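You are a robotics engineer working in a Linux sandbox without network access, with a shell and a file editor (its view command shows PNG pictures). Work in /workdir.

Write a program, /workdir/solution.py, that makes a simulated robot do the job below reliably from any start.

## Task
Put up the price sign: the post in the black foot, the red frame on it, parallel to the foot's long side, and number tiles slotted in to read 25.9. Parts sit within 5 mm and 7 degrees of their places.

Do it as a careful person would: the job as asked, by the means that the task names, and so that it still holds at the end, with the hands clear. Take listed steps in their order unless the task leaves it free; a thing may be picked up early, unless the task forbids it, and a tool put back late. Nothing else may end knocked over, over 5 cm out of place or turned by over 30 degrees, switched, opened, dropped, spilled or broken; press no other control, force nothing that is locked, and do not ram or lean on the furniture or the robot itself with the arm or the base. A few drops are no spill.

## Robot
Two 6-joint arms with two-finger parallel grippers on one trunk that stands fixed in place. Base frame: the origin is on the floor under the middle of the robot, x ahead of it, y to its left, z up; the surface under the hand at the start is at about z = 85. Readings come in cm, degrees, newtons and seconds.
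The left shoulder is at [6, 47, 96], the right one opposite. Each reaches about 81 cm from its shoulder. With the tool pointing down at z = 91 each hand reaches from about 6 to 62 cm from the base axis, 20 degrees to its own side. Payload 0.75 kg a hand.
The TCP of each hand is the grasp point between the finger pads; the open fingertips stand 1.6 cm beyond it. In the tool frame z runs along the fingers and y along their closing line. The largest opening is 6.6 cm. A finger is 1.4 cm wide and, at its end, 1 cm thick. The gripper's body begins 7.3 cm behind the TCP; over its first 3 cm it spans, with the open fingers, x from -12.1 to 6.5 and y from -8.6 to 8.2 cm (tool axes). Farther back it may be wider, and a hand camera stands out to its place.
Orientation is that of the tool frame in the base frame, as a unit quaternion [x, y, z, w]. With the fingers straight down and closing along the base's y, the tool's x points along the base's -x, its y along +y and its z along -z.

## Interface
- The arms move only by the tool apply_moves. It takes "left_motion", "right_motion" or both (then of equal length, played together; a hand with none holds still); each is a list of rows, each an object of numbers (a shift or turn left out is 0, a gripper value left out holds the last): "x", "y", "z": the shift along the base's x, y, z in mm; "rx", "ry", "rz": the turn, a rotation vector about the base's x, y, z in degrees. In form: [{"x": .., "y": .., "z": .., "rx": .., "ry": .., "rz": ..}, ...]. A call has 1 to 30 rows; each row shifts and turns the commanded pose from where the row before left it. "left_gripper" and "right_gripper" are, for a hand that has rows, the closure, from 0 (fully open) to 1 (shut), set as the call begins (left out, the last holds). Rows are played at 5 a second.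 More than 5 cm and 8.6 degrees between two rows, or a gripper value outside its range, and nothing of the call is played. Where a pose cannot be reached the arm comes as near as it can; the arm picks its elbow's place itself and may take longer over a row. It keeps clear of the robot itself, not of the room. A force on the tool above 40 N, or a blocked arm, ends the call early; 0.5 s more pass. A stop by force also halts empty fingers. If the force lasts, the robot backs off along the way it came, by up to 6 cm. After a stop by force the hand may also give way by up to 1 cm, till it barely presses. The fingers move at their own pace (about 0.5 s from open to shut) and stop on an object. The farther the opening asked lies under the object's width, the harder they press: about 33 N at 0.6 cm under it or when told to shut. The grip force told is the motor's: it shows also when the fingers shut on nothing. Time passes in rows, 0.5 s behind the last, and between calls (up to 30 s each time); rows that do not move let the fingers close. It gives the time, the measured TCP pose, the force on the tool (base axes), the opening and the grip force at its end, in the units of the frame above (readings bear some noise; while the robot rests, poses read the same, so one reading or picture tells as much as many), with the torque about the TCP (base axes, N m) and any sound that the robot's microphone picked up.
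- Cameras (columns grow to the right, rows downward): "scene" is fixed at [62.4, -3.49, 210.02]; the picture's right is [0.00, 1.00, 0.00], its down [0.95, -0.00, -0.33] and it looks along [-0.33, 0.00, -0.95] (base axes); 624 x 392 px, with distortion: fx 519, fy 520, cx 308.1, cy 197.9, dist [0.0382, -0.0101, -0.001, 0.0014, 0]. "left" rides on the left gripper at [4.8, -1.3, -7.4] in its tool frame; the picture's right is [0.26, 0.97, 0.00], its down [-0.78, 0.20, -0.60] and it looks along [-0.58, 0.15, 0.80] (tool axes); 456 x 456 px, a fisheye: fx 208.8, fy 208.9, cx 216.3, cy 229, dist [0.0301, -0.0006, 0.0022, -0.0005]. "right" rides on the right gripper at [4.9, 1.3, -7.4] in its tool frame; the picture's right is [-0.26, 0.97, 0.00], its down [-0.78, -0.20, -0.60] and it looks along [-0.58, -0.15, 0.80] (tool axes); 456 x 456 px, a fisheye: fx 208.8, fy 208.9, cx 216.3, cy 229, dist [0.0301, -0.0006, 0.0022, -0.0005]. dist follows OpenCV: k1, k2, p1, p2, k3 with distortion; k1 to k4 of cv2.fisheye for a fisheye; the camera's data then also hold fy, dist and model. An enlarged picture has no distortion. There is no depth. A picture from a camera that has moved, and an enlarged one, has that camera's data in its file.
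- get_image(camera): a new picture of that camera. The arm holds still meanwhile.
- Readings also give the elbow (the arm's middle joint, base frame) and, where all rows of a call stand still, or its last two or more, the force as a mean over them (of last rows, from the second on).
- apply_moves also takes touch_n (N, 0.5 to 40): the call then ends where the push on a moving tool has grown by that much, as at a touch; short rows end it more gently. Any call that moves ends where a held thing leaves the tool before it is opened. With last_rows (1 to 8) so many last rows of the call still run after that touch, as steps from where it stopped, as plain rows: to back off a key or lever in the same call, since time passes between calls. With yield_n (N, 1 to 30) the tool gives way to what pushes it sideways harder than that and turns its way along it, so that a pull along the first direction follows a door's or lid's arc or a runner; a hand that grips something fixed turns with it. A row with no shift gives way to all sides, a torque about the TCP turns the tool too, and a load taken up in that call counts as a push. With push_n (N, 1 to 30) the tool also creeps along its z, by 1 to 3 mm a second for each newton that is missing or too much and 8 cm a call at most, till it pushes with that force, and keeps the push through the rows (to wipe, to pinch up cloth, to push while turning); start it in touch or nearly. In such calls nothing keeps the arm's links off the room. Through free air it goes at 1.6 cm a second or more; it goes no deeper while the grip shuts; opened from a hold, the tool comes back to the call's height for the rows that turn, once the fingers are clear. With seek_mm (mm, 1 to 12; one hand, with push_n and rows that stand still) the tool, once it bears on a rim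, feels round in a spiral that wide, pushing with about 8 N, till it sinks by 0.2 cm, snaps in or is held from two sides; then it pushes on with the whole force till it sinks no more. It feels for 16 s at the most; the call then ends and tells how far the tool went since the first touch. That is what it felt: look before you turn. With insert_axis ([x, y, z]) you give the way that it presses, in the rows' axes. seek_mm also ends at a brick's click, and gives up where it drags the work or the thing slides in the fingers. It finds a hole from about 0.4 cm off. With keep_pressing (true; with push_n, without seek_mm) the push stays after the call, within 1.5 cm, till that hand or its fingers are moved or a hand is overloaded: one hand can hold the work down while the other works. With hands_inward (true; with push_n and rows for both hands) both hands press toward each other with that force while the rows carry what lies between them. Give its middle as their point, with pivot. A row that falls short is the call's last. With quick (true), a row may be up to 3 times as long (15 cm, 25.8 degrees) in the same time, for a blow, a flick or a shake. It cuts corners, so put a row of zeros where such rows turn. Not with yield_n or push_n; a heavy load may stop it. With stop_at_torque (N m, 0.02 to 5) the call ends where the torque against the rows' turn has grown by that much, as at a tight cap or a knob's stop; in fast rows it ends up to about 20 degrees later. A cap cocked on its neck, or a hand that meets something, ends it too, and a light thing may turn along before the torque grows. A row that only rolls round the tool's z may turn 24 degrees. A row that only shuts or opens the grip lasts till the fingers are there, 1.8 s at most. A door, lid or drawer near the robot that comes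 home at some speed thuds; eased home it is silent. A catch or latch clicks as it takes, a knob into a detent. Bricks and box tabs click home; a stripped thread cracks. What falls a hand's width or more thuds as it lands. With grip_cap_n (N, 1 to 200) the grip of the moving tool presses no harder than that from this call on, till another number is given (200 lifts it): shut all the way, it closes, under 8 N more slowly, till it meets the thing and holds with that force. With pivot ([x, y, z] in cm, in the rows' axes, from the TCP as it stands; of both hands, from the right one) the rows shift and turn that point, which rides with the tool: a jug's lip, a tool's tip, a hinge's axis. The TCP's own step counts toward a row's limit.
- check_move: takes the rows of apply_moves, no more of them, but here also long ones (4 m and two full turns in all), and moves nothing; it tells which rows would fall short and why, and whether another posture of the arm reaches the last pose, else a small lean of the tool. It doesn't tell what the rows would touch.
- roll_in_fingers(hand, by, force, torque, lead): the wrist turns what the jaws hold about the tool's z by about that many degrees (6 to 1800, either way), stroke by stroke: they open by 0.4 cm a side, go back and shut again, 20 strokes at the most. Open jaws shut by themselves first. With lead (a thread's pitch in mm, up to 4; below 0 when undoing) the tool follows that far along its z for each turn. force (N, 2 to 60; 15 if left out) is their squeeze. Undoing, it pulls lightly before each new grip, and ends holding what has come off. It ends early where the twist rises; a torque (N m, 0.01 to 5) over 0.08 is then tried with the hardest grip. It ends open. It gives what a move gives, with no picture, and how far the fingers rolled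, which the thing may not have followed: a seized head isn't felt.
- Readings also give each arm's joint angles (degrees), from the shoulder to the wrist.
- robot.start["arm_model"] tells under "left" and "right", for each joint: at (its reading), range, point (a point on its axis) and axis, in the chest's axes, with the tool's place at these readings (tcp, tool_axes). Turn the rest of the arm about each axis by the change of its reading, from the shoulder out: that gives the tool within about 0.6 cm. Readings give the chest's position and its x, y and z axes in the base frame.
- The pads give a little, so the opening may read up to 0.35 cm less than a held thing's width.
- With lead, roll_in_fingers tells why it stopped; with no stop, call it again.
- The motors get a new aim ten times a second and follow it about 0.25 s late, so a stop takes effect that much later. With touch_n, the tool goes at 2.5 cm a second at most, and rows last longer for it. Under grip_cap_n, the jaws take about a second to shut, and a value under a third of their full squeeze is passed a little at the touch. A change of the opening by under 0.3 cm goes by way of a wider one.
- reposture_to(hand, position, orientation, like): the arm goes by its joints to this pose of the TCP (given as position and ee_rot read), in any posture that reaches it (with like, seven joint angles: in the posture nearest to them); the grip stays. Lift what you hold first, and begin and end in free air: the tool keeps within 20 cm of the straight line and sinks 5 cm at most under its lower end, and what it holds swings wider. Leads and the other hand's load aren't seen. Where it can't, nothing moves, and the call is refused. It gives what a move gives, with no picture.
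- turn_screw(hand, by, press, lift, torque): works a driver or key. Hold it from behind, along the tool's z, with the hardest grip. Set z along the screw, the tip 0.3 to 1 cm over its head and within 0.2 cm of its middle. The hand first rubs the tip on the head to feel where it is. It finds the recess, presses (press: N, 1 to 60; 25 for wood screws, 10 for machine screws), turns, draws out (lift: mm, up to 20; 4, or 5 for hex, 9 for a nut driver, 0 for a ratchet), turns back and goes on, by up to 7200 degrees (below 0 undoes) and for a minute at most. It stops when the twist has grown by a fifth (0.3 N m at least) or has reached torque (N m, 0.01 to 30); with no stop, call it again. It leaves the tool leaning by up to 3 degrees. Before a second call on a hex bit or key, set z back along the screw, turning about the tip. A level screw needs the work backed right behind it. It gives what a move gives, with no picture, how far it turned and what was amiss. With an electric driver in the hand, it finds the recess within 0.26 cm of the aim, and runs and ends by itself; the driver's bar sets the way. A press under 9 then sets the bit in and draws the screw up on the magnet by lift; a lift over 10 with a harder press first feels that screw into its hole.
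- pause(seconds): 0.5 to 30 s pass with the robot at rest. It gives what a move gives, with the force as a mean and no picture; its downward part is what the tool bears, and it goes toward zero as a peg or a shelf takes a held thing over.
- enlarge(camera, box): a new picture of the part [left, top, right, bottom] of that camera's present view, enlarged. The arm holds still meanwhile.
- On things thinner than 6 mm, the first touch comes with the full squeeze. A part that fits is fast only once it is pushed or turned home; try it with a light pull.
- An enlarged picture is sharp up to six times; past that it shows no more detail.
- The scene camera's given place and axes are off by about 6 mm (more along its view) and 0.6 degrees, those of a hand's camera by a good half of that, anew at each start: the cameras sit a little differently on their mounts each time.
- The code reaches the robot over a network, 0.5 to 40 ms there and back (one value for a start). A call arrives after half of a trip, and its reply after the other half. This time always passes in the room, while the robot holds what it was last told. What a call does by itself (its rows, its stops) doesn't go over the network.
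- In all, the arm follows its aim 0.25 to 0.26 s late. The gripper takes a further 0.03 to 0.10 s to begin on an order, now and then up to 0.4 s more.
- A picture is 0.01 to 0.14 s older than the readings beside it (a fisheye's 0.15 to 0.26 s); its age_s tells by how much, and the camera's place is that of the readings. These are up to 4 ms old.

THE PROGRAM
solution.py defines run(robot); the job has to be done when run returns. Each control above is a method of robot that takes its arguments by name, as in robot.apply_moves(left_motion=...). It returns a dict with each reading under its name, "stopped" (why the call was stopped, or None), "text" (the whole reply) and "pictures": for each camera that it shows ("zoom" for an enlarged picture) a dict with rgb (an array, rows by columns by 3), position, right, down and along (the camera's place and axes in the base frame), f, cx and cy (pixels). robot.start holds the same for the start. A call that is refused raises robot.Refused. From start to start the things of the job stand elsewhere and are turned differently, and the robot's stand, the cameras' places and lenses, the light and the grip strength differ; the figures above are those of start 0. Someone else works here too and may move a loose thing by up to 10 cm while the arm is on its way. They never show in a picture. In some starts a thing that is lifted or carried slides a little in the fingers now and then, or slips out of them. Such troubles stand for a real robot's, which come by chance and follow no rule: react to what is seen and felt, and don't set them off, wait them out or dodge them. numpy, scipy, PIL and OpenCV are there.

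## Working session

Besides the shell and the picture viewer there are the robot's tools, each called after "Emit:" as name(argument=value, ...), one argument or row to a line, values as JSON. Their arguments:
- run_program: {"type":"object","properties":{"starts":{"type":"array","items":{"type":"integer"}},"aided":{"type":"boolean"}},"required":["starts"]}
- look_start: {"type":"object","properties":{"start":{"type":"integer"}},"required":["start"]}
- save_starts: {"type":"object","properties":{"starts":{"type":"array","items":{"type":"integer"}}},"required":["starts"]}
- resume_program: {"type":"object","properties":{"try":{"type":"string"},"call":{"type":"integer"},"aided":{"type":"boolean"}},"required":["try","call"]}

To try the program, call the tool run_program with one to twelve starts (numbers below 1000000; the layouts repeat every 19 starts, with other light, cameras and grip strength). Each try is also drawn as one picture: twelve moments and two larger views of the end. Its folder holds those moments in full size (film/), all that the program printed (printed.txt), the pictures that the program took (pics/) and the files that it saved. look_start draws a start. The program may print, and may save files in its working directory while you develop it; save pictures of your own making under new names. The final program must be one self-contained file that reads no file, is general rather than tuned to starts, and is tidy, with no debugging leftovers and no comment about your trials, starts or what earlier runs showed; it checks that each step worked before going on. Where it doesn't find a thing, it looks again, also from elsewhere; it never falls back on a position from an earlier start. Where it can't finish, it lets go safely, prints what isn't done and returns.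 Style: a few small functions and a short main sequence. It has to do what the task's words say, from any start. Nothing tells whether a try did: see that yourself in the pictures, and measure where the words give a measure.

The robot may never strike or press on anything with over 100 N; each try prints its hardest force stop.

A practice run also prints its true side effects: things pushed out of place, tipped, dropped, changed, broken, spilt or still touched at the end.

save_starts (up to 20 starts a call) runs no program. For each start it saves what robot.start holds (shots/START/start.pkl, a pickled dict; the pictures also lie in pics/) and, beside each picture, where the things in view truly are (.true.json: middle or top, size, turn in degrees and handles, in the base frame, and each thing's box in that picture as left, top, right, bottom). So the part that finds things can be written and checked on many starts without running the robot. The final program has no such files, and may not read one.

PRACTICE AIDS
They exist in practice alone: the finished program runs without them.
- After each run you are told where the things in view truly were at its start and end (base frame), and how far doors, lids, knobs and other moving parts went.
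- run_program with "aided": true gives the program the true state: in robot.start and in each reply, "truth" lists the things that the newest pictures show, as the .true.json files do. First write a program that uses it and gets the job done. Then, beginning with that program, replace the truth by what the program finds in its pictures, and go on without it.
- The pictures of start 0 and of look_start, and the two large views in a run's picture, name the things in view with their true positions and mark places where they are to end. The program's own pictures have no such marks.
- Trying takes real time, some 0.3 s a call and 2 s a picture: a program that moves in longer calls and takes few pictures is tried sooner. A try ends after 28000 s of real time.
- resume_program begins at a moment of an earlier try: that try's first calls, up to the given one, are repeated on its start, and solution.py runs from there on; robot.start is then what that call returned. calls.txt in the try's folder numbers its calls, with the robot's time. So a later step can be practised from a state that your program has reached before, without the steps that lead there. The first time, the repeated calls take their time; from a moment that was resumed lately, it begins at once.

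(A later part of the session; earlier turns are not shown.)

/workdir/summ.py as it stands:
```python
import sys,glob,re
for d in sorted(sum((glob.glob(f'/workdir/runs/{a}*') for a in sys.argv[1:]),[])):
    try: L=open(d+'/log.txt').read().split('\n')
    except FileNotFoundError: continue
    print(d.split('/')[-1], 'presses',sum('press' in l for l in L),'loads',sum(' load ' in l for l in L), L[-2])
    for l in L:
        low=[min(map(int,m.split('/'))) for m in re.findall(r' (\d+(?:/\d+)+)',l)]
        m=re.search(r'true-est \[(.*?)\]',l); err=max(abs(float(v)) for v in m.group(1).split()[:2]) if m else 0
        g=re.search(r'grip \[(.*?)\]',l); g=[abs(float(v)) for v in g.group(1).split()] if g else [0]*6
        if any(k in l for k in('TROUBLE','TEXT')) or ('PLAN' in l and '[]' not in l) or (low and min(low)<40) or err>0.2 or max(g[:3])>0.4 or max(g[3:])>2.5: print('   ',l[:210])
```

Emit:
run_program(
  starts=[0,2,4,10],
  aided=true,
)

```text
start 0: the program ran to its end; ended at 691 s after 330 calls; force stops 0; side effects: none; picture: runs/032_start0/film.png
truly, at the start (base frame, cm): sign foot middle [33.4, 2.4, 86.9], turned 90.0 degrees; sign post middle [31.7, -12.1, 91.1], turned -72.0 degrees; price frame middle [36.3, 19.0, 88.8], turned 3.0 degrees; number two tile middle [34.5, -30.1, 88.9], turned -72.0 degrees; number five tile middle [36.0, -16.6, 88.9], turned -72.0 degrees; number nine tile middle [39.8, -28.4, 88.9], turned -72.0 degrees; number eight tile middle [30.7, -18.3, 88.9], turned -72.0 degrees; number one tile middle [32.6, -24.2, 88.9], turned -72.0 degrees; number four tile middle [37.9, -22.5, 88.9], turned -72.0 degrees; tile holder middle [34.7, -21.5, 86.2], turned -72.0 degrees; power switch middle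 [52.7, 20.5, 90.0], turned to 10.0 degrees (shut -10.0, open 10.0); clear key middle [57.5, 18.0, 89.9], slid to -0.0 (shut 0.0, open 0.3); print key middle [57.5, 23.0, 89.9], slid to -0.0 (shut 0.0, open 0.3); price station middle [66.5, 11.5, 95.7], turned -90.0 degrees; left bench drawer middle [42.2, -21.2, 69.1], slid to 0.0 (shut 0.0, open 38.0); right-foot cream plush mule middle [67.0, -17.6, 88.8], turned -87.0 degrees
truly, at the end (base frame, cm): sign foot middle [33.4, 2.4, 86.9], turned 90.0 degrees; sign post middle [33.4, 2.4, 91.7], turned 0.0 degrees; price frame middle [33.4, 2.4, 98.6], turned -90.0 degrees; number two tile middle [33.3, 5.6, 101.1], turned -90.0 degrees; number five tile middle [33.4, 1.2, 101.1], turned -90.0 degrees; number nine tile middle [33.4, -3.9, 101.1], turned -90.0 degrees; number one tile middle [32.5, -24.3, 88.9], turned -72.0 degrees; number four tile middle [37.8, -22.5, 88.9], turned -72.0 degrees; number eight tile middle [30.6, -18.4, 88.9], turned -72.0 degrees; tile holder middle [34.5, -21.5, 86.2], turned -72.0 degrees
truly, parts that move: power switch turns from -10 (shut) to 10 (open) degrees: 10 at the start, 10 to 10 on the way, 10 at the end; clear key slides from 0 (shut) to 3 (open) mm: -0 at the start, -0 to -0 on the way, -0 at the end; print key slides from 0 (shut) to 3 (open) mm: -0 at the start, -0 to -0 on the way, -0 at the end; left bench drawer slides from 0 (shut) to 380 (open) mm: 0 at the start, 0 to 0 on the way, 0 at the end; printer lid turns from 0 (shut) to 105 (open) degrees: -0 at the start, -0 to -0 on the way, -0 at the end
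Setback: dropped on purpose
Setback: the fingers missed the frame
Setback: the left arm stopped: stopped in row 22 (left hand): the arm was blocked (hand on the other arm); the commanded pose is now the measured one

start 2: the program ran to its end; ended at 614 s after 299 calls; force stops 0; side effects: none; picture: runs/032_start2/film.png
truly, at the start (base frame, cm): sign foot middle [38.8, 0.5, 86.9], turned 86.0 degrees; sign post middle [36.9, -15.0, 91.1], turned -82.0 degrees; price frame middle [39.4, 22.1, 88.8], turned -47.0 degrees; number two tile middle [36.7, -33.2, 88.9], turned -82.0 degrees; number five tile middle [40.5, -20.1, 88.9], turned -82.0 degrees; number nine tile middle [42.2, -32.4, 88.9], turned -82.0 degrees; number eight tile middle [34.9, -20.9, 88.9], turned -82.0 degrees; number one tile middle [35.8, -27.1, 88.9], turned -82.0 degrees; power switch middle [52.7, 25.5, 90.0], turned to 10.0 degrees (shut -10.0, open 10.0); number four tile middle [41.4, -26.3, 88.9], turned -82.0 degrees; tile holder middle [38.3, -24.7, 86.2], turned -82.0 degrees; clear key middle [57.5, 23.0, 89.9], slid to -0.0 (shut 0.0, open 0.3); print key middle [57.5, 28.0, 89.9], slid to -0.0 (shut 0.0, open 0.3); price station middle [66.5, 16.5, 95.7], turned -90.0 degrees; left bench drawer middle [42.2, -16.2, 69.1], slid to 0.0 (shut 0.0, open 38.0); right-foot cream plush mule middle [67.0, -12.6, 88.8], turned -87.0 degrees
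truly, at the end (base frame, cm): sign foot middle [38.8, 0.5, 86.9], turned 86.0 degrees; sign post middle [38.8, 0.5, 91.7], turned -4.0 degrees; price frame middle [38.7, 0.5, 98.6], turned -94.0 degrees; number two tile middle [38.9, 3.7, 101.1], turned -94.0 degrees; number five tile middle [38.6, -0.7, 101.1], turned -94.0 degrees; number nine tile middle [38.3, -5.7, 101.1], turned -93.0 degrees; number one tile middle [35.7, -27.1, 88.9], turned -82.0 degrees; number four tile middle [41.3, -26.3, 88.9], turned -82.0 degrees; number eight tile middle [34.8, -20.9, 88.9], turned -82.0 degrees; tile holder middle [38.2, -24.7, 86.2], turned -82.0 degrees; power switch middle [52.7, 25.5, 90.0], turned to 10.0 degrees (shut -10.0, open 10.0)
truly, parts that move: power switch turns from -10 (shut) to 10 (open) degrees: 10 at the start, 10 to 10 on the way, 10 at the end; clear key slides from 0 (shut) to 3 (open) mm: -0 at the start, -0 to -0 on the way, -0 at the end; print key slides from 0 (shut) to 3 (open) mm: -0 at the start, -0 to -0 on the way, -0 at the end; left bench drawer slides from 0 (shut) to 380 (open) mm: 0 at the start, 0 to 0 on the way, 0 at the end; printer lid turns from 0 (shut) to 105 (open) degrees: -0 at the start, -0 to -0 on the way, -0 at the end
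Setback: dropped on purpose

start 4: the program ran to its end; ended at 777 s after 368 calls; force stops 0; side effects: none; picture: runs/032_start4/film.png
truly, at the start (base frame, cm): sign foot middle [36.1, 0.0, 86.9], turned -17.0 degrees; sign post middle [30.7, -15.5, 91.1], turned -63.0 degrees; price frame middle [36.2, 19.2, 88.8], turned 19.0 degrees; number two tile middle [36.3, -32.8, 88.9], turned -63.0 degrees; number five tile middle [35.7, -19.3, 88.9], turned -63.0 degrees; number nine tile middle [41.3, -30.3, 88.9], turned -63.0 degrees; number eight tile middle [30.7, -21.8, 88.9], turned -63.0 degrees; number one tile middle [33.5, -27.3, 88.9], turned -63.0 degrees; number four tile middle [38.5, -24.8, 88.9], turned -63.0 degrees; tile holder middle [35.1, -24.3, 86.2], turned -63.0 degrees; power switch middle [52.7, 20.5, 90.0], turned to 10.0 degrees (shut -10.0, open 10.0); clear key middle [57.5, 18.0, 89.9], slid to -0.0 (shut 0.0, open 0.3); print key middle [57.5, 23.0, 89.9], slid to -0.0 (shut 0.0, open 0.3); left bench drawer middle [42.2, -21.2, 69.1], slid to 0.0 (shut 0.0, open 38.0); right-foot cream plush mule middle [67.0, -17.6, 88.8], turned -87.0 degrees
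truly, at the end (base frame, cm): sign foot middle [33.1, -2.2, 86.9], turned -5.0 degrees; sign post middle [33.1, -2.2, 91.7], turned -5.0 degrees; price frame middle [33.2, -2.2, 98.6], turned -5.0 degrees; number two tile middle [29.9, -1.9, 101.1], turned -5.0 degrees; number five tile middle [34.2, -2.3, 101.1], turned -5.0 degrees; number nine tile middle [39.3, -2.8, 101.1], turned -5.0 degrees; number one tile middle [33.4, -27.3, 88.9], turned -64.0 degrees; number four tile middle [38.4, -24.8, 88.9], turned -63.0 degrees; number eight tile middle [30.7, -21.8, 88.9], turned -64.0 degrees; tile holder middle [35.0, -24.3, 86.2], turned -64.0 degrees
truly, parts that move: power switch turns from -10 (shut) to 10 (open) degrees: 10 at the start, 10 to 10 on the way, 10 at the end; clear key slides from 0 (shut) to 3 (open) mm: -0 at the start, -0 to -0 on the way, -0 at the end; print key slides from 0 (shut) to 3 (open) mm: -0 at the start, -0 to -0 on the way, -0 at the end; left bench drawer slides from 0 (shut) to 380 (open) mm: 0 at the start, 0 to 0 on the way, 0 at the end; printer lid turns from 0 (shut) to 105 (open) degrees: -0 at the start, -0 to -0 on the way, -0 at the end
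Setback: dropped on purpose
Setback: the fingers missed the frame
Setback: the fingers missed the frame

start 10: the program ran to its end; ended at 817 s after 391 calls; force stops 0; side effects: none; picture: runs/032_start10/film.png
truly, at the start (base frame, cm): sign foot middle [37.7, 1.8, 86.9], turned 145.0 degrees; sign post middle [33.2, -13.4, 91.1], turned -85.0 degrees; price frame middle [37.5, 21.2, 88.8], turned 4.0 degrees; number two tile middle [32.0, -31.5, 88.9], turned -85.0 degrees; number five tile middle [36.4, -18.7, 88.9], turned -85.0 degrees; number nine tile middle [37.5, -31.0, 88.9], turned -85.0 degrees; number eight tile middle [30.9, -19.2, 88.9], turned -85.0 degrees; number one tile middle [31.4, -25.4, 88.9], turned -85.0 degrees; number four tile middle [37.0, -24.9, 88.9], turned -85.0 degrees; tile holder middle [34.0, -23.1, 86.2], turned -85.0 degrees; power switch middle [52.7, 25.5, 90.0], turned to 10.0 degrees (shut -10.0, open 10.0); clear key middle [57.5, 23.0, 89.9], slid to -0.0 (shut 0.0, open 0.3); print key middle [57.5, 28.0, 89.9], slid to -0.0 (shut 0.0, open 0.3); left bench drawer middle [42.2, -16.2, 69.1], slid to 0.0 (shut 0.0, open 38.0); price station middle [66.5, 16.5, 95.7], turned -90.0 degrees; right-foot cream plush mule middle [67.0, -12.6, 88.8], turned -87.0 degrees
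truly, at the end (base frame, cm): sign foot middle [35.1, -0.2, 86.9], turned 106.0 degrees; sign post middle [35.1, -0.2, 91.7], turned -74.0 degrees; price frame middle [35.1, -0.2, 98.6], turned -74.0 degrees; number two tile middle [34.2, 2.9, 101.1], turned -74.0 degrees; number five tile middle [35.4, -1.2, 101.1], turned -74.0 degrees; number nine tile middle [36.8, -6.1, 101.1], turned -74.0 degrees; number one tile middle [31.2, -25.4, 88.9], turned -85.0 degrees; number four tile middle [36.7, -24.9, 88.9], turned -85.0 degrees; number eight tile middle [30.6, -19.2, 88.9], turned -85.0 degrees; tile holder middle [33.8, -23.2, 86.2], turned -85.0 degrees; power switch middle [52.7, 25.5, 90.0], turned to 10.0 degrees (shut -10.0, open 10.0)
truly, parts that move: power switch turns from -10 (shut) to 10 (open) degrees: 10 at the start, 10 to 10 on the way, 10 at the end; clear key slides from 0 (shut) to 3 (open) mm: -0 at the start, -0 to -0 on the way, -0 at the end; print key slides from 0 (shut) to 3 (open) mm: -0 at the start, -0 to -0 on the way, -0 at the end; left bench drawer slides from 0 (shut) to 380 (open) mm: 0 at the start, 0 to 0 on the way, 0 at the end; printer lid turns from 0 (shut) to 105 (open) degrees: -0 at the start, -0 to -0 on the way, -0 at the end
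Setback: the foot has moved
Setback: the post is not seen in its place
Setback: dropped on purpose
Setback: the fingers missed the frame
```

```bash
cd /workdir && ls && wc -l src/*.py hooks.py && python summ.py 032
```

```text
__pycache__
an1.py
an2.py
an3.py
an4.py
build.sh
cal_fing.py
cal_fing2.py
cal_frame.py
cal_rest.py
calib.py
collect.py
dev.py
devlib.py
explore1.py
explore2.py
explore3.py
explore4.py
explore5.py
explore6.py
feas.py
hooks.py
kin.py
layouts.py
lib0.py
mont.py
old
par.sh
pics
replay.py
runs
shots
solution.py
src
start0
summ.py
t10.py
t11.py
t12.py
t13.py
t14.py
t15.py
t16.py
t17.py
t18.py
t19.py
t2.py
t20.py
t21.py
t22.py
t3.py
t4.py
t5.py
t6.py
t7.py
t8.py
t9.py
t_find.py
t_plan.py
t_plan2.py
test_glide.py
test_settle.py
tmp
  144 src/a_geometry.py
   68 src/b_parts.py
  234 src/c_vision.py
  243 src/d_arm.py
   97 src/e_find.py
  154 src/f_bench.py
  193 src/g_plan.py
  277 src/h_job.py
  131 hooks.py
 1541 total
032_start0 presses 5 loads 10 [330 691s] END cpu 128
    [93 192s] TROUBLE dropped on purpose
    [105 216s] TROUBLE the foot is not where it was
    [105 216s]   seated frame False share 0.38 height 0.00 true-est [ 24.39  -2.70 -12.50] yaw 4 tilts 90 0
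    [123 253s] TROUBLE the fingers missed the frame
    [158 316s] s028 load frame off [-0.61  0.29  3.35 -8.15  1.06 -0.48] grip [ 0.14 -0.00  0.04  3.46  0.07 -2.22] 82/41/51/57 98/77/98/59 true-est [-0.14 -0.14 -0.06] yaw 1 tilts 9 0
    [164 326s] s029 load frame off [ 0.19 -0.01  1.20 -0.32 -0.44 -0.02] grip [ 0.12 -0.01 -0.03  4.10  0.46 -2.45] 86/63/75/84 96/78/91/67 true-est [-0.11 -0.04  0.05] yaw 0 tilts 1 0
    [240 496s] TEXT stopped in row 22 (left hand): the arm was blocked (hand on the other arm); the commanded pose is now the measured one ['stops so far: 1', 'stopped in row 22 (left hand): the arm was blocked (ha
    [240 496s] TROUBLE the left arm stopped: stopped in row 22 (left hand): the arm was blocked (hand on the other arm); the commanded pose is now the measured one
    [241 496s] TEXT None ['stops so far: 1']
    [242 498s] TEXT None ['stops so far: 1']
032_start10 presses 5 loads 10 [391 817s] END cpu 173
    [34 69s] PLAN 180 [('foot', [-3.0, -2.0], -26)] 3s
    [39 80s] s010 look right foot [ 0.05 -0.16  0.04  0.10 -0.13 -0.34] 96/5
    [43 86s] TROUBLE the foot has moved
    [53 99s] PLAN 180 [('foot', [-3.0, -2.0], -26)] 4s
    [75 155s] PLAN 180 [('foot', [0.0, 0.0], -13)] 0s
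    [135 283s] TROUBLE the post is not seen in its place
    [168 358s] TROUBLE dropped on purpose
    [180 383s] TROUBLE the foot is not where it was
    [180 383s]   seated frame False share 0.40 height 0.00 true-est [ 27.86  -9.12 -12.50] yaw -11 tilts 90 0
    [201 429s] TROUBLE the fingers missed the frame
    [238 501s] s047 load frame off [-0.39  0.08  3.54 -4.74  1.73  0.23] grip [-0.33  0.03 -0.78  2.51  0.27 -1.22] 98/30/80/0 74/76/100/69 true-est [-0.07  0.03 -0.17] yaw -0 tilts 5 0
    [244 510s] s048 load frame off [ 0.10  0.20  1.45  0.46 -0.21 -0.18] grip [-0.33  0.02 -0.78  2.42  0.21 -1.09] 92/45/93/0 96/75/99/72 true-est [-0.06  0.00 -0.20] yaw -1 tilts 1 0
032_start2 presses 6 loads 11 [299 614s] END cpu 104
    [108 219s] TROUBLE dropped on purpose
    [120 241s] TROUBLE the foot is not where it was
    [120 241s]   seated frame False share 0.37 height 0.00 true-est [20.32  2.08 -9.90] yaw -43 tilts 0 0
032_start4 presses 5 loads 10 [368 776s] END cpu 154
    [26 49s] TROUBLE the frame is not where it was
    [36 68s] PLAN 180 [('foot', [-3.0, -2.0], 13)] 3s
    [119 254s] TROUBLE dropped on purpose
    [132 280s] TROUBLE the foot is not where it was
    [132 280s]   seated frame False share 0.30 height 0.00 true-est [  5.32  15.36 -12.50] yaw 26 tilts 90 0
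    [152 323s] TROUBLE the fingers missed the frame
    [178 375s] TROUBLE the fingers missed the frame
    [215 455s] s039 load frame off [ 0.10 -0.02  3.69  7.73 -0.88 -0.49] grip [-0.06 -0.00  0.31  2.59  0.14 -1.10] 95/35/85/58 49/72/81/74 true-est [ 0.01 -0.06 -0.21] yaw -0 tilts 12 0
    [221 468s] s040 load frame off [-0.10  0.21  1.01 -2.23  0.63  2.36] grip [-0.10 -0.01 -0.30  1.48  2.32 -0.63] 81/75/89/83 80/50/67/46 true-est [ 0.25 -0.24  0.05] yaw -2 tilts 4 0
    [366 765s]   seated tile True share 1.00 height 0.00 true-est [ 0.09  0.27 -0.00] yaw -1 tilts 0 0
```

```bash
cd /workdir && cat src/a_geometry.py src/b_parts.py
```

```text
import contextlib
import itertools

import cv2
import numpy as np
from scipy.linalg import block_diag
from scipy.spatial import ConvexHull
from scipy.spatial.transform import Rotation


# ---------------------------------------------------------------- poses (4 x 4 matrices, cm and degrees)

def shift(x=0.0, y=0.0, z=0.0):
    pose = np.eye(4)
    pose[:3, 3] = x, y, z
    return pose


def turn(x=0.0, y=0.0, z=0.0):
    """The pose of a rotation vector."""
    pose = np.eye(4)
    pose[:3, :3] = cv2.Rodrigues(np.radians([x, y, z]))[0]
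    return pose


def from_vector(vector):
    return shift(*vector[:3]) @ turn(*vector[3:])


def to_vector(pose):
    return np.r_[pose[:3, 3], Rotation.from_matrix(pose[:3, :3]).as_rotvec(degrees=True)]


def inverse(pose):
    return np.linalg.inv(pose)


def apply(pose, points):
    return np.asarray(points, float) @ pose[:3, :3].T + pose[:3, 3]


def wrap(angle):
    return (angle + 180.0) % 360.0 - 180.0


def bearing(vector):
    return np.degrees(np.arctan2(vector[1], vector[0]))


def yaw_of(pose):
    return bearing(pose[:3, 0])


def unit(vectors):
    return vectors / (np.linalg.norm(vectors, axis=-1, keepdims=True) + 1e-12)


# ---------------------------------------------------------------- shapes

class Shape:
    """A union of convex solids, with its faces' planes and with points along its edges.

    colour is the way in which the logarithm of its red, green and blue differs from what lies round it.
    The rough solids take up room and hide things, but their edges are not looked for.
    """

    def __init__(self, solids, colour, rough=(), creases=True):
        self.colour, self.creases = np.array(colour, float), creases
        self.solids = [np.array(corners, float) for corners in [*solids, *rough]]
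        self.corners = np.vstack(self.solids)
        self.planes = np.tile([0.0, 0.0, 1.0, -1e3], (len(self.solids), 12, 1))
        samples, first = [], 0
        for index, corners in enumerate(self.solids):
            planes = ConvexHull(corners).equations
            planes = planes[np.unique(planes.round(4) + 0.0, axis=0, return_index=True)[1]]
            self.planes[index, :len(planes)] = planes
            on = np.abs(corners @ planes[:, :3].T + planes[:, 3]) < 1e-3
            for a, b in itertools.combinations(range(len(corners)), 2):
                length = np.linalg.norm(corners[a] - corners[b])
                if index < len(solids) and (on[a] & on[b]).sum() >= 2 and length > 0.05:
                    count = int(np.ceil(length / 0.15))
                    samples += [(first + a, first + b, (k + 0.5) / count) for k in range(count)]
            first += len(corners)
        self.a, self.b, self.share = (np.array(column) for column in zip(*samples))
        span = self.corners[self.b] - self.corners[self.a]
        self.points = self.corners[self.a] + self.share[:, None] * span
        self.tangents = unit(span)


def block(x, y, z, bevel=(0, 0, 0, 0), rise=0.0):
    """A box over the ranges x, y, z; over the last rise its four sides lean in by bevel."""
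    corners = list(itertools.product(x, y, (z[0], z[1] - rise)))
    if rise:
        corners += itertools.product((x[0] + bevel[0], x[1] - bevel[1]), (y[0] + bevel[2], y[1] - bevel[3]), [z[1]])
    return corners


def socket(x, y, inner, outer, z, mouth, rise):
    """Four walls round a hole at x, y (half sizes inner and outer) that widens by mouth over the last rise."""
    rings = [(inner, z[0]), (outer, z[0]), (inner, z[1] - rise), (np.add(inner, mouth), z[1]), (outer, z[1])]
    signs = [(1, 1), (-1, 1), (-1, -1), (1, -1), (1, 1)]
    return [[(x + sx * half[0], y + sy * half[1], height) for half, height in rings for sx, sy in signs[k:k + 2]]
            for k in range(4)]


class Body:
    """A shape (or a bare frame of reference) that rides on its parent; home, if set, is its likeliest pose."""

    def __init__(self, name, shape=None, parent=None, pose=None, home=None):
        self.name, self.shape, self.parent, self.home = name, shape, parent, home
        self.pose = np.eye(4) if pose is None else pose

    @property
    def world(self):
        return self.pose if self.parent is None else self.parent.world @ self.pose

    @property
    def root(self):
        return self if self.parent is None else self.parent.root

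    def ride_on(self, parent):
        self.pose = self.world if parent is None else inverse(parent.world) @ self.world
        self.parent = parent

    def rides_on(self, bodies):
        return self in bodies or (self.parent is not None and self.parent.rides_on(bodies))


def poses_of(bodies):
    return {body: (body.parent, body.pose, body.home) for body in bodies}


def restore(poses):
    for body, state in poses.items():
        body.parent, body.pose, body.home = state


def corners_of(bodies, margin=0.0):
    corners = np.vstack([apply(body.world, body.shape.corners) for body in bodies])
    return around(corners, margin)


def around(points, margin):
    return (np.atleast_2d(points)[:, None] + margin * np.vstack([np.eye(3), -np.eye(3)])).reshape(-1, 3)


# ---------------------------------------------------------------- the parts (origin under the middle, front towards -y)

BENCH = 85.0
RED, YELLOW, DARK, PLAIN = (1, -1, 0), (0, 1, -1), (-1 / 3, -1 / 3, -1 / 3), (0, 0, 0)
SLOTS = (-3.3, 1.11, 6.21)
POCKETS = [(x, y) for y in (-2.8, 2.8) for x in (-4.3, 1.9, 8.1)]
POST_POCKET = (-9.9, 0.0)


def frame_solids():
    """The bar, the back, and the ribs and front lips between the slots."""
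    solids = [block((-8.8, 8.8), (-1.19, 1.19), (0, 3)),
              block((-8.8, 8.8), (0.235, 0.6), (3, 7.7), (0, 0, 0.19, 0), 0.3)]
    ribs, lips = ([-8.8, *(x + end * half for x in SLOTS for end in (-1, 1)), 8.8] for half in (2.04, 1.74))
    for k in range(4):
        solids.append(block(ribs[2 * k:2 * k + 2], (-0.235, 0.235), (3, 7.39),
                            (0.13 * (k > 0), 0.13 * (k < 3), 0, 0), 0.17))
        solids.append(block(lips[2 * k:2 * k + 2], (-0.55, -0.235), (3, 7.39), (0, 0, 0, 0.14), 0.2))
    return solids


def holder_solids():
    """The plate and the pockets of the tiles and of the post."""
    pockets = [(x, y, 2.5, 0.76) for x, y in POCKETS] + [(*POST_POCKET, 1.38, 1.38)]
    return [block((-11.85, 11.85), (-4.6, 4.6), (0.12, 0.6))] + [
        block((x - a, x + a), (y - b, y + b), (0.6, 2.4)) for x, y, a, b in pockets]


def finger_solid(start, end):
    """The stretch of a finger between two distances from its tip; its pad lies at y = 0."""
    return [(side * x, y, 1.6 - d) for d in (start, end) for side in (-1, 1)
            for x, y in ((0.5 + 0.302 * d, 0.072 * d), (0.475 + 0.194 * d, 0.09 + 0.46 * d))]


FOOT = Shape([block((-6.43, 6.43), (-4.93, 4.93), (0.8, 1.15)),
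              *socket(0, 0, (0.88, 0.88), (1.355, 1.355), (1.15, 3.8), 0.475, 0.48)], DARK,
             rough=[block((-6.43, 6.43), (-4.93, 4.93), (0, 0.8))])
POST = Shape([block((-0.8, 0.8), (-0.8, 0.8), (0, 11), (0.15,) * 4, 0.15)], PLAIN)
FRAME = Shape(frame_solids(), RED)
TILE = Shape([block((-2, 2), (-0.2, 0.2), (0, 6.6))], YELLOW)
HOLDER = Shape(holder_solids(), PLAIN)
FINGER = Shape([finger_solid(0, 4)], DARK, creases=False,
               rough=[finger_solid(4, 6), block((-3.2, 3.2), (0.4, 2.5), (-7.3, -4.4))])
PALM = Shape([block((-12.1, 3.5), (-8.6, 8.6), (-12, -7.3)), block((3, 6.8), (-3.6, 3.6), (-11, -6.4)),
              block((-4.5, 4.5), (-4.5, 4.5), (-24, -12))], DARK)
LYING = {FRAME: shift(0, 1.5, 1.19) @ turn(x=90),  # how the parts rest on the bench once they have fallen over
         TILE: shift(-3.3, 0, 0.2) @ turn(z=90) @ turn(x=90),
         POST: shift(-5.5, 0, 0.8) @ turn(z=90) @ turn(x=90)}


def lies(part):
    return part.world[2, 2] < 0.7


def gap_between(one, other):
    """About how far two bodies are apart (below 0 where they overlap)."""
    gap = np.inf
    for a, b in ((one, other), (other, one)):
        points = apply(inverse(b.world) @ a.world, np.vstack([a.shape.corners, a.shape.points[::3]]))
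        outside = np.maximum(b.shape.corners.min(axis=0) - points, points - b.shape.corners.max(axis=0)).max(axis=1)
        near = points[outside < outside.min() + 4]
        if outside.min() > 6:
            return outside.min()
        planes = b.shape.planes
        gap = min(gap, (planes[..., :3] @ near.T + planes[..., 3:]).max(axis=1).min())
    return gap
```

```bash
cd /workdir && cat src/c_vision.py src/d_arm.py
```

```text
# ---------------------------------------------------------------- fitting shapes to pictures

class Picture:
    """A picture with its lens; camera is the Body whose axes are the picture's right, down and along."""

    def __init__(self, data, camera):
        self.data, self.camera = data, camera
        self.rgb = np.asarray(data["rgb"])
        self.size = np.array(self.rgb.shape[1::-1])
        self.focal = np.array([data["f"], data.get("fy", data["f"])])
        self.centre = np.array([data["cx"], data["cy"]])

    def project(self, points):
        """Pixels of points that are given in the camera's axes."""
        model, k = self.data.get("model"), self.data.get("dist")
        if model == "fisheye":
            angle = np.arctan2(np.hypot(points[:, 0], points[:, 1]), points[:, 2])
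            flat = unit(points[:, :2]) * (angle * np.polyval([*k[::-1], 1], angle ** 2))[:, None]
        else:
            flat = points[:, :2] / np.maximum(points[:, 2:], 1e-3)
            if model == "radial":
                r2 = np.minimum((flat ** 2).sum(axis=1, keepdims=True), 2.0)
                skew = np.array([k[3], k[2]])
                flat = flat * (np.polyval([k[4], k[1], k[0], 1], r2) + 2 * (flat @ skew)[:, None]) + r2 * skew
        return flat * self.focal + self.centre

    def pixels(self, world_points):
        return self.project(apply(inverse(self.camera.world), np.atleast_2d(world_points)))

    def shows(self, pixels, margin=2):
        inside = ((pixels > margin) & (pixels < self.size - 1 - margin)).all(axis=1)
        if self.data.get("model") == "fisheye":
            inside &= np.linalg.norm(pixels - self.centre, axis=1) < 1.08 * self.focal[0] - margin
        return inside

    def shades(self, pixels, blur=0.0):
        """The logarithm of the colour at an array (rows, columns, 2) of pixels."""
        image = self.rgb.astype(np.float32)
        image = cv2.GaussianBlur(image, (0, 0), blur) if blur > 0.5 else image
        pixels = pixels.astype(np.float32)
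        return np.log(8 + cv2.remap(image, pixels[..., 0], pixels[..., 1], cv2.INTER_LINEAR,
                                    borderMode=cv2.BORDER_REPLICATE))


def cast(camera, bodies, rays):
    """Distance, body number (-1 for none) and face normal where rays from the camera first hit."""
    depth, which, normal = np.full(len(rays), np.inf), np.full(len(rays), -1), np.zeros((len(rays), 3))
    for number, body in enumerate(bodies):
        seen_from = inverse(body.world) @ camera.world
        eye, local = seen_from[:3, 3], rays @ seen_from[:3, :3].T
        for corners, planes in zip(body.shape.solids, body.shape.planes):
            middle = corners.mean(axis=0)
            near = np.flatnonzero(((middle - eye) ** 2).sum() - (local @ (middle - eye)) ** 2
                                  < ((corners - middle) ** 2).sum(axis=1).max())
            slope = local[near] @ planes[:, :3].T + 1e-12
            reach = -(planes[:, :3] @ eye + planes[:, 3]) / slope
            entries = np.where(slope < 0, reach, -np.inf)
            entry = entries.max(axis=1)
            hit = (entry > 0) & (entry < np.where(slope > 0, reach, np.inf).min(axis=1)) & (entry < depth[near])
            depth[near[hit]], which[near[hit]] = entry[hit], number
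            normal[near[hit]] = planes[entries[hit].argmax(axis=1), :3]
    return depth, which, normal


class Edges:
    """The edge points of some bodies that a picture should show, given all bodies that may hide them."""

    def __init__(self, picture, bodies, hiding):
        self.picture, self.bodies = picture, bodies
        view = inverse(picture.camera.world)
        parts = [self.candidates(number, view @ body.world) for number, body in enumerate(bodies)]
        owner, index, points, tangents = (np.concatenate(column) for column in zip(*parts))
        across = unit(np.cross(points, tangents))
        distance = np.linalg.norm(points, axis=1)
        rays, aside = unit(points), across * 0.7 / picture.focal[0]
        everything = bodies + [body for body in hiding if body not in bodies]
        depth, which, normal = (np.split(column, 3) for column in
                                cast(picture.camera, everything, unit(np.vstack([rays, rays - aside, rays + aside]))))
        crease = (normal[1] * normal[2]).sum(axis=1) < 0.95
        gap = np.abs(np.minimum(depth[1], 1e3) - np.minimum(depth[2], 1e3)) > 0.5
        inner = (crease | gap) & np.array([body.shape.creases for body in bodies])[owner]
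        keep = ((depth[0] > distance - 0.03) & ((which[1] == owner) | (which[2] == owner))
                & ((which[1] != which[2]) | inner))
        colours = np.array([body.shape.colour for body in everything] + [np.zeros(3)])
        self.owner, self.index = owner[keep], index[keep]
        self.contrast = (colours[which[2]] - colours[which[1]])[keep]
        self.outline = (which[1] != which[2])[keep]
        points, tangents, across = points[keep], tangents[keep], across[keep]
        self.start = picture.project(points)
        self.along = unit(picture.project(points + 0.01 * tangents) - self.start)
        self.normal = self.along[:, ::-1] * [-1, 1]
        self.normal *= np.sign(((picture.project(points + 0.01 * across) - self.start) * self.normal)
                               .sum(axis=1, keepdims=True))

    def candidates(self, number, pose):
        """A body's edge points within the picture, thinned to about one in six pixels of each edge."""
        shape = self.bodies[number].shape
        points = apply(pose, shape.points)
        pixels = self.picture.project(points)
        index = np.flatnonzero(self.picture.shows(pixels) & (points[:, 2] > 1))
        cell = (pixels[index] // 6) @ [1, 200] + 4e4 * (shape.a[index] * 1e3 + shape.b[index])
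        index = index[np.unique(cell, return_index=True)[1]]
        return np.full(len(index), number), index, points[index], shape.tangents[index] @ pose[:3, :3].T

    def offsets(self):
        """How far the edges have moved along their normals since they were sampled, in pixels."""
        view, points = inverse(self.picture.camera.world), np.zeros((len(self.owner), 3))
        for number, body in enumerate(self.bodies):
            own = self.owner == number
            points[own] = apply(view @ body.world, body.shape.points[self.index[own]])
        return ((self.picture.project(points) - self.start) * self.normal).sum(axis=1)

    def evidence(self, step):
        """For each point, how much the picture looks like its edge at the offsets step * STEPS, 0 to 1."""
        if not len(self.owner):
            return np.zeros((0, len(STEPS)))
        reach = step * np.arange(STEPS[0] - 2, STEPS[-1] + 3)
        line = self.start[:, None] + reach[:, None] * self.normal[:, None]
        shades = np.mean([self.picture.shades(line + k * self.along[:, None], 0.6 * step) for k in (-2, 0, 2)], axis=0)
        change = (shades[:, 4:] + shades[:, 3:-1] - shades[:, 1:-3] - shades[:, :-4]) / 2
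        known = np.abs(self.contrast).sum(axis=1) > 0
        signed = np.maximum((change * self.contrast[:, None]).sum(axis=2), 0)
        plain = np.linalg.norm(change, axis=2) * np.where(self.outline | (step < 1), 1.0, 0.3)[:, None]
        strength = np.where(known[:, None], signed, plain)
        visible = self.picture.shows(line[:, 2:-2].reshape(-1, 2), step).reshape(strength.shape)
        return visible * strength / (strength + 0.25)


STEPS = np.arange(-16, 17)


def nearest_peaks(evidence, expected, width):
    """The place (in steps) and strength of each row's best peak near its expected place."""
    inner = evidence[:, 1:-1]
    peak = (inner > evidence[:, :-2]) & (inner >= evidence[:, 2:])
    best = 1 + (peak * inner ** 2 * np.exp(-0.5 * ((STEPS[1:-1] - expected[:, None]) / width) ** 2)).argmax(axis=1)
    rows = np.arange(len(best))
    before, top, after = (evidence[rows, best + k] for k in (-1, 0, 1))
    fraction = np.clip(0.5 * (after - before) / (2 * top - before - after + 1e-9), -0.5, 0.5)
    return STEPS[best] + fraction, top * peak[rows, best - 1]


def best_guess(evidence, slopes, trials=3000):
    """The change (in units of the priors) that lays most edges on evidence, by narrowing random search."""
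    random, centre = np.random.default_rng(0), np.zeros(slopes.shape[1])
    rows = random.permutation(len(slopes))[:400]
    table = np.pad(evidence[rows] ** 2, ((0, 0), (1, 1)))
    for spread in (1.3, 0.5, 0.2):
        guesses = np.vstack([centre, centre + spread * random.normal(size=(trials, len(centre)))])
        columns = np.clip(np.rint(guesses @ slopes[rows].T).astype(int) - STEPS[0] + 1, 0, table.shape[1] - 1)
        score = table[np.arange(len(rows)), columns].mean(axis=1) - 0.002 * (guesses ** 2).sum(axis=1)
        centre = guesses[score.argmax()]
    return centre


def fit(pictures, bodies, free, hiding=(), search=True, scatter=None):
    """Move the free bodies till the edges of the given bodies lie on those in the pictures.

    free maps a body to the uncertainty of its pose in its own axes: a covariance, or six spreads (0 for what is fixed).
    With scatter (a random generator) the fit starts from anywhere within that uncertainty.
    """
    anchors = {body: body.pose if body.home is None else body.home for body in free}
    basis = block_diag(*(np.linalg.cholesky(d) if np.ndim(d) == 2 else np.diag(d) for d in free.values()))
    basis = basis[:, basis.any(axis=0)]

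    def place(state):
        for body, part in zip(free, (basis @ state).reshape(-1, 6)):
            body.pose = anchors[body] @ from_vector(part)

    size = basis.shape[1]
    state = np.linalg.pinv(basis) @ np.concatenate([to_vector(inverse(anchors[body]) @ body.pose) for body in free])
    state, step = state + (scatter.normal(size=size) if scatter else 0), None
    place(state)
    for level in range(6):
        edges = [Edges(picture, bodies, hiding) for picture in pictures]
        slopes = []
        for nudge in 0.01 * np.eye(size):
            place(state + nudge)
            slopes.append(np.concatenate([edge.offsets() for edge in edges]) / 0.01)
        slopes = np.array(slopes).T
        moving = np.linalg.norm(slopes, axis=1) > 1e-3
        if moving.sum() < 10:
            break
        slopes = slopes[moving]
        last = step is not None and step <= 0.5
        if step is None:
            step = np.clip(np.linalg.norm(slopes, axis=1).mean() / 5, 0.5, 9) if search else 1.5
        else:
            step = max(step / 2.5, 0.5)
        evidence, slopes = np.vstack([edge.evidence(step) for edge in edges])[moving], slopes / step
        change = best_guess(evidence, slopes) if search and level == 0 else np.zeros(size)
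        for width in (3.0, 2.5, 2.0, 2.0):
            expected = slopes @ change
            found, strength = nearest_peaks(evidence, expected, width)
            weight = 0.5 * strength ** 2 / (1 + ((found - expected) / (0.6 * width)) ** 2) ** 2
            change = np.linalg.solve((slopes.T * weight) @ slopes + np.eye(size),
                                     (slopes.T * weight) @ found - state)
        state = state + change
        place(state)
        if last:
            break
    place(state)


def agreement(pictures, bodies, hiding=()):
    """The share of the bodies' outlines that the pictures show where they are thought to be."""
    hits = []
    for picture in pictures:
        edges = Edges(picture, bodies, hiding)
        step = max(0.6, 0.04 * picture.focal[0] / np.linalg.norm((bodies[0].world - picture.camera.world)[:3, 3]))
        found, strength = nearest_peaks(edges.evidence(step), np.zeros(len(edges.owner)), 3.0)
        hits += list(((np.abs(found) < 2.5) & (strength > 0.2))[edges.outline])
    return sum(hits) / max(len(hits), 20)


def best_fit(pictures, bodies, free, hiding, tries=6):
    """Fit from one start after another till the pictures agree well; keep the best and tell its agreement."""
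    start, found, random = poses_of(free), [], np.random.default_rng(0)
    for attempt in range(tries):
        restore(start)
        fit(pictures, bodies, free, hiding, search=attempt > 0, scatter=random if attempt > 1 else None)
        found.append((agreement(pictures, bodies, hiding), poses_of(free)))
        if found[-1][0] > 0.95:
            break
    return keep_best(found)


def keep_best(found):
    """Of pairs of an agreement and poses, take up the poses with the best agreement, and tell it."""
    share, poses = max(found, key=lambda pair: pair[0])
    restore(poses)
    return share


# ---------------------------------------------------------------- the arms

UPPER_ARM, FOREARM, WRIST_TO_TCP, FULL_OPENING = 30.58, 30.0, 20.0, 6.6
LIMITS = np.array([[-170, -80, 18, -171, 5, -171], [170, 79, 160, 171, 121, 171]])
FRICTION = np.array([0.3, 0.65, 0.4, 0.2, 0.25, 0.3])  # degrees by which friction holds each joint back
ERRORS = np.array([1.2, 0.6, 0.6, 3.5, 2, 2.5] + [0.7, 0.7, 0.3] + [0.2, 0.2, 0.3, 0.4, 0.4, 0.4])  # joints, base, tool
SCATTER = np.array([0.3, 0.3, 0.3, 0.6, 0.6, 0.6])  # what those errors leave unexplained
EASE = (1, 0.8, 0.6, 0.42, 0.28, 0.17, 0.09, 0.04, 0.01, 0, 0)
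TRAVEL_HEIGHT = 107.5


class Trouble(Exception):
    """A step did not work."""


def tool(heading, tilt):
    """Fingers down, raised by tilt towards the heading; the camera is on the side that they point away from."""
    return turn(z=heading) @ turn(y=180 - tilt)


def forward(joints):
    """The tool's pose from the shoulder, for swing, lean and elbow, then the wrist's roll, bend and spin."""
    swing, lean, elbow, roll, bend, spin = joints
    return (turn(z=swing) @ turn(y=lean) @ shift(z=UPPER_ARM) @ turn(y=elbow) @ shift(z=FOREARM)
            @ turn(z=roll) @ turn(y=bend) @ turn(z=spin) @ shift(z=WRIST_TO_TCP))


def wrist_of(poses):
    return poses[..., :3, 3] - WRIST_TO_TCP * poses[..., :3, 2]


def backward(poses, least_elbow=0.0):
    """The joint angles for one or many tool poses from the shoulder; the arm points at what is too far for it."""
    x, y, z = wrist_of(poses).T
    cosine = (x * x + y * y + z * z - UPPER_ARM ** 2 - FOREARM ** 2) / (2 * UPPER_ARM * FOREARM)
    elbow = np.arccos(np.clip(cosine, -1, np.cos(np.radians(least_elbow))))
    lean = np.arctan2(np.hypot(x, y), z) - np.arctan2(FOREARM * np.sin(elbow), UPPER_ARM + FOREARM * np.cos(elbow))
    swing = np.arctan2(y, x)
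    m = Rotation.from_euler("ZY", np.stack([swing, lean + elbow], -1)).inv().as_matrix() @ poses[..., :3, :3]
    return np.degrees(np.stack([swing, lean, elbow, np.arctan2(m[..., 1, 2], m[..., 0, 2]),
                                np.arccos(np.clip(m[..., 2, 2], -1, 1)), np.arctan2(m[..., 2, 1], -m[..., 2, 0])], -1))


def finger_poses(opening):
    return [shift(x=0.3) @ turn(z=angle) @ shift(y=max(opening, 0.0) / 2) for angle in (0, 180)]


def misfit(pose, goal):
    """How far a pose is from a goal, in cm; height counts less, and a degree as 0.05 cm."""
    return np.linalg.norm(np.r_[(pose - goal)[:3, 3] * [1, 1, 0.3], 0.05 * to_vector(inverse(goal) @ pose)[3:]])


def camera_pose(data):
    pose = shift(*data["position"])
    pose[:3, :3] = Rotation.from_matrix(np.array([data["right"], data["down"], data["along"]]).T).as_matrix()
    return pose


def zoom_box(picture, points):
    """The box of a whole picture whose enlargement shows the points."""
    local = apply(inverse(picture.camera.world), points)
    flat = np.clip(local[:, :2] / np.maximum(local[:, 2:], 0.1), -1.7, 1.7)
    half = max(np.ptp(flat, axis=0).max() / 2, picture.size[0] / picture.focal[0] / 12)
    middle = (flat.min(axis=0) + flat.max(axis=0)) / 2
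    pixels = picture.project(np.array([[*(middle + half * np.array(signs)), 1]
                                       for signs in itertools.product((-1, 1), (-1, 1))]))
    low = np.clip([pixels[:2, 0].max(), pixels[::2, 1].max()], 0, picture.size - 30)
    high = np.clip([pixels[2:, 0].min(), pixels[1::2, 1].min()], low + 30, picture.size)
    return [int(value) for value in (*low, *high)]


class Camera(Body):
    """A camera whose place, on its parent, can be corrected by fitting."""

    def __init__(self, robot, name, parent=None):
        super().__init__(name, pose=camera_pose(robot.start["pictures"][name]))
        self.ride_on(parent)
        self.robot, self.first = robot, Picture(robot.start["pictures"][name], self)

    def whole(self):
        return Picture(self.robot.get_image(camera=self.name)["pictures"][self.name], self)

    def zoom(self, points):
        return Picture(self.robot.enlarge(camera=self.name, box=zoom_box(self.first, points))["pictures"]["zoom"], self)


class Arm:
    """An arm that learns the errors of its readings.

    model is the tool as the joints and the learnt errors give it, hand is the tool as the camera last found it,
    and grip carries what is held.
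    """

    def __init__(self, robot, side):
        self.robot, self.side = robot, side
        self.shoulder = shift(6, 47 if side == "left" else -47, 96)
        self.errors, self.covariance = np.zeros(len(ERRORS)), np.diag(ERRORS ** 2)
        self.model = Body("model")
        self.hand = Body("hand", PALM, self.model, home=np.eye(4))
        self.grip = Body("grip", None, self.hand)
        self.fingers = [Body("finger", FINGER, self.hand) for _ in range(2)]
        self.bodies, self.held, self.width = [self.hand, *self.fingers], None, 0.0
        self.read(robot.start)
        self.aims, self.way = self.joints, np.zeros(6)
        self.camera = Camera(robot, side, self.hand)

    def read(self, reply):
        pose = shift(*reply[self.side + "_position"])
        pose[:3, :3] = Rotation.from_quat(reply[self.side + "_ee_rot"]).as_matrix()
        self.joints, self.opening = backward(inverse(self.shoulder) @ pose), reply[self.side + "_gripper_width"]
        self.model.pose = self.pose_at(self.joints, self.errors)
        for finger, finger_pose in zip(self.fingers, finger_poses(self.opening)):
            finger.pose = finger_pose

    def pose_at(self, joints, errors):
        return shift(*errors[6:9]) @ self.shoulder @ forward(joints + errors[:6]) @ from_vector(errors[9:])

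    def from_shoulder(self, poses):
        return (inverse(shift(*self.errors[6:9]) @ self.shoulder) @ np.asarray(poses)
                @ inverse(from_vector(self.errors[9:]) @ self.hand.pose))

    def joints_for(self, poses):
        return backward(self.from_shoulder(poses), LIMITS[0, 2] + 4) - self.errors[:6]

    def slopes(self):
        """How the hand moves, in its own axes, with each of the errors."""
        return np.array([to_vector(inverse(self.model.pose) @ self.pose_at(self.joints, self.errors + nudge)) / 0.01
                         for nudge in 0.01 * np.eye(len(ERRORS))]).T

    def doubt(self):
        """The covariance of the hand's pose, in its own axes."""
        slopes = self.slopes()
        return slopes @ self.covariance @ slopes.T + np.diag(SCATTER ** 2)

    def learn(self):
        """Put what the camera has found, if it has looked, down to the errors (a Kalman step)."""
        miss, slopes = to_vector(self.hand.pose), self.slopes()
        if miss.any():
            gain = self.covariance @ slopes.T @ inverse(self.doubt())
            self.errors = self.errors + gain @ miss
            self.covariance = self.covariance - gain @ slopes @ self.covariance
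            self.model.pose, self.hand.pose = self.pose_at(self.joints, self.errors), np.eye(4)

    def strain(self, poses):
        """0 for hand poses that are easy, 1 at the edge of what the arm does well."""
        span = np.linalg.norm(wrist_of(self.from_shoulder(poses)), axis=-1)
        swing, lean, _, roll, bend, spin = self.joints_for(poses).T
        return np.max([0 * span, (span - 50) / 8.3, (32 - span) / 10, (lean - 60) / 17, (35 - bend) / 20,
                       (bend - 100) / 18.5, (np.abs(roll) - 110) / 55, (np.abs(spin) - 130) / 35,
                       (np.abs(swing) - 75) / 20], axis=0)

    def play(self, path, stride=4.0):
        """Lead the joints' aims along a path and let the arm come to rest."""
        rows = []
        for aims in np.clip(path, *LIMITS):
            start, end = forward(self.aims), forward(aims)
            step = np.r_[(end - start)[:3, 3], to_vector(end @ inverse(start))[3:]]
            count = int(max(np.linalg.norm(step[:3]) / stride, np.linalg.norm(step[3:]) / 8)) + 1
            rows += [dict(zip(("x", "y", "z", "rx", "ry", "rz"), (step * [10, 10, 10, 1, 1, 1] / count).tolist()))] * count
            self.aims, self.way = aims, np.clip(self.way + wrap(aims - self.aims) / FRICTION, -1, 1)
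        rows += [{"x": 0.0}] * 2
        for first in range(0, len(rows), 30):
            reply = self.robot.apply_moves(**{self.side + "_motion": rows[first:first + 30]})
            self.read(reply)
            if reply["stopped"] or "out of reach" in reply["text"]:
                self.aims = self.joints
                raise Trouble(f"the {self.side} arm stopped: {reply['stopped'] or 'out of reach'}")

    def rest(self):
        self.read(self.robot.pause(seconds=0.5))

    def set_opening(self, opening):
        closure = float(np.clip(1 - opening / FULL_OPENING, 0, 1))
        self.read(self.robot.apply_moves(**{self.side + "_motion": [{"x": 0.0}] * 3, self.side + "_gripper": closure}))

    def raised(self, joints):
        """The joint angles that lift hand and load clear of everything, drawn in as far as the reach asks."""
        corners = apply(inverse(self.hand.world), corners_of(self.bodies + ([self.held] if self.held else [])))
        for _ in range(2):
            pose = self.pose_at(joints, self.errors) @ self.hand.pose
            pose = shift(z=max(0.0, TRAVEL_HEIGHT - apply(pose, corners)[:, 2].min())) @ pose
            wrist = wrist_of(self.from_shoulder(pose))
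            excess = max(0.0, np.hypot(*wrist[:2]) - np.sqrt(max(58.5 ** 2 - wrist[2] ** 2, 400)))
            change = wrap(self.joints_for(shift(*(-excess * unit(wrist[:2]))) @ pose) - joints)
            joints = np.clip(joints + change, LIMITS[0] + 2, LIMITS[1] - 2)
        return joints

    def travel(self, goal):
        """Bring the hand to the goal by a way that leads over everything."""
        self.learn()
        start, end = self.raised(self.joints), self.raised(self.joints_for(goal))
        way = np.linspace(start, end, int(np.abs(end - start).max() / 5) + 2)
        self.play([*map(self.raised, way), self.joints_for(goal)], stride=2.0 if self.held else 4.0)

    def lead(self, way):
        """By how much the joints' aims have to lead them once they move the given way."""
        return wrap(self.aims - self.joints) + (way - self.way) * FRICTION

    def come_down(self, goal, rise=1.0, within=0.2, tries=8):
        """Come down on a goal nearby from rise above it, again and again till it is met.

        Each joint takes a run-up the same way, so friction holds it back alike and a miss can be added to its aim.
        """
        path = self.joints_for([shift(z=rise * part) @ goal for part in EASE])
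        way = np.where(wrap(path[-1] - path[0]) < 0, -1, 1)
        run_up = [path[0] - part * way * (2 * FRICTION + 0.4) for part in (1, 1, 0.6, 0.3)]
        lead, gap = self.lead(way), np.inf
        for _ in range(tries):
            self.lift(max(0.0, goal[2, 3] + rise - self.hand.world[2, 3]), stride=1.0)
            self.play(np.vstack([run_up, path]) + lead, stride=2.0)
            if misfit(self.hand.world, goal) < within:
                break
            last, gap = gap, np.linalg.norm((self.hand.world - goal)[:3, 3])
            if (self.hand.world - goal)[2, 3] > 1.5 or gap > max(0.7, 0.7 * last):
                raise Trouble(f"something is in the way of the {self.side} hand")
            lead += 0.8 * wrap(path[-1] - self.joints)

    def follow(self, poses):
        """Lead the hand from where it is through the poses; joints that turn back first take up their friction."""
        path = self.joints_for([self.hand.world, *poses])
        change = wrap(path[:3][-1] - path[0])
        self.play(path + self.lead(np.where(np.abs(change) > 0.1, np.sign(change), self.way)))

    def lift(self, height, stride=0.5):
        """Move the hand straight up, or down."""
        count = int(np.ceil(abs(height) / stride))
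        if count:
            self.follow([shift(z=height * (k + 1) / count) @ self.hand.world for k in range(count)])

    def sink(self, height):
        """Lower the hand till something stops it, about height below, and take the pressure off; tell what is left."""
        floor, lag = self.hand.world[2, 3] - height, 0.0
        while height > -0.6 and lag < 1.8:
            step, start = np.clip(height + 0.1, 0.4, 1.2), height
            self.lift(-step, stride=0.25)
            height = self.hand.world[2, 3] - floor
            lag += step - (start - height)
            if start - height < 0.15 and (lag > 0.8 or height < 0.3):
                break
        self.play([backward(shift(z=max(lag, 0.0)) @ forward(self.aims))])
        return height
```

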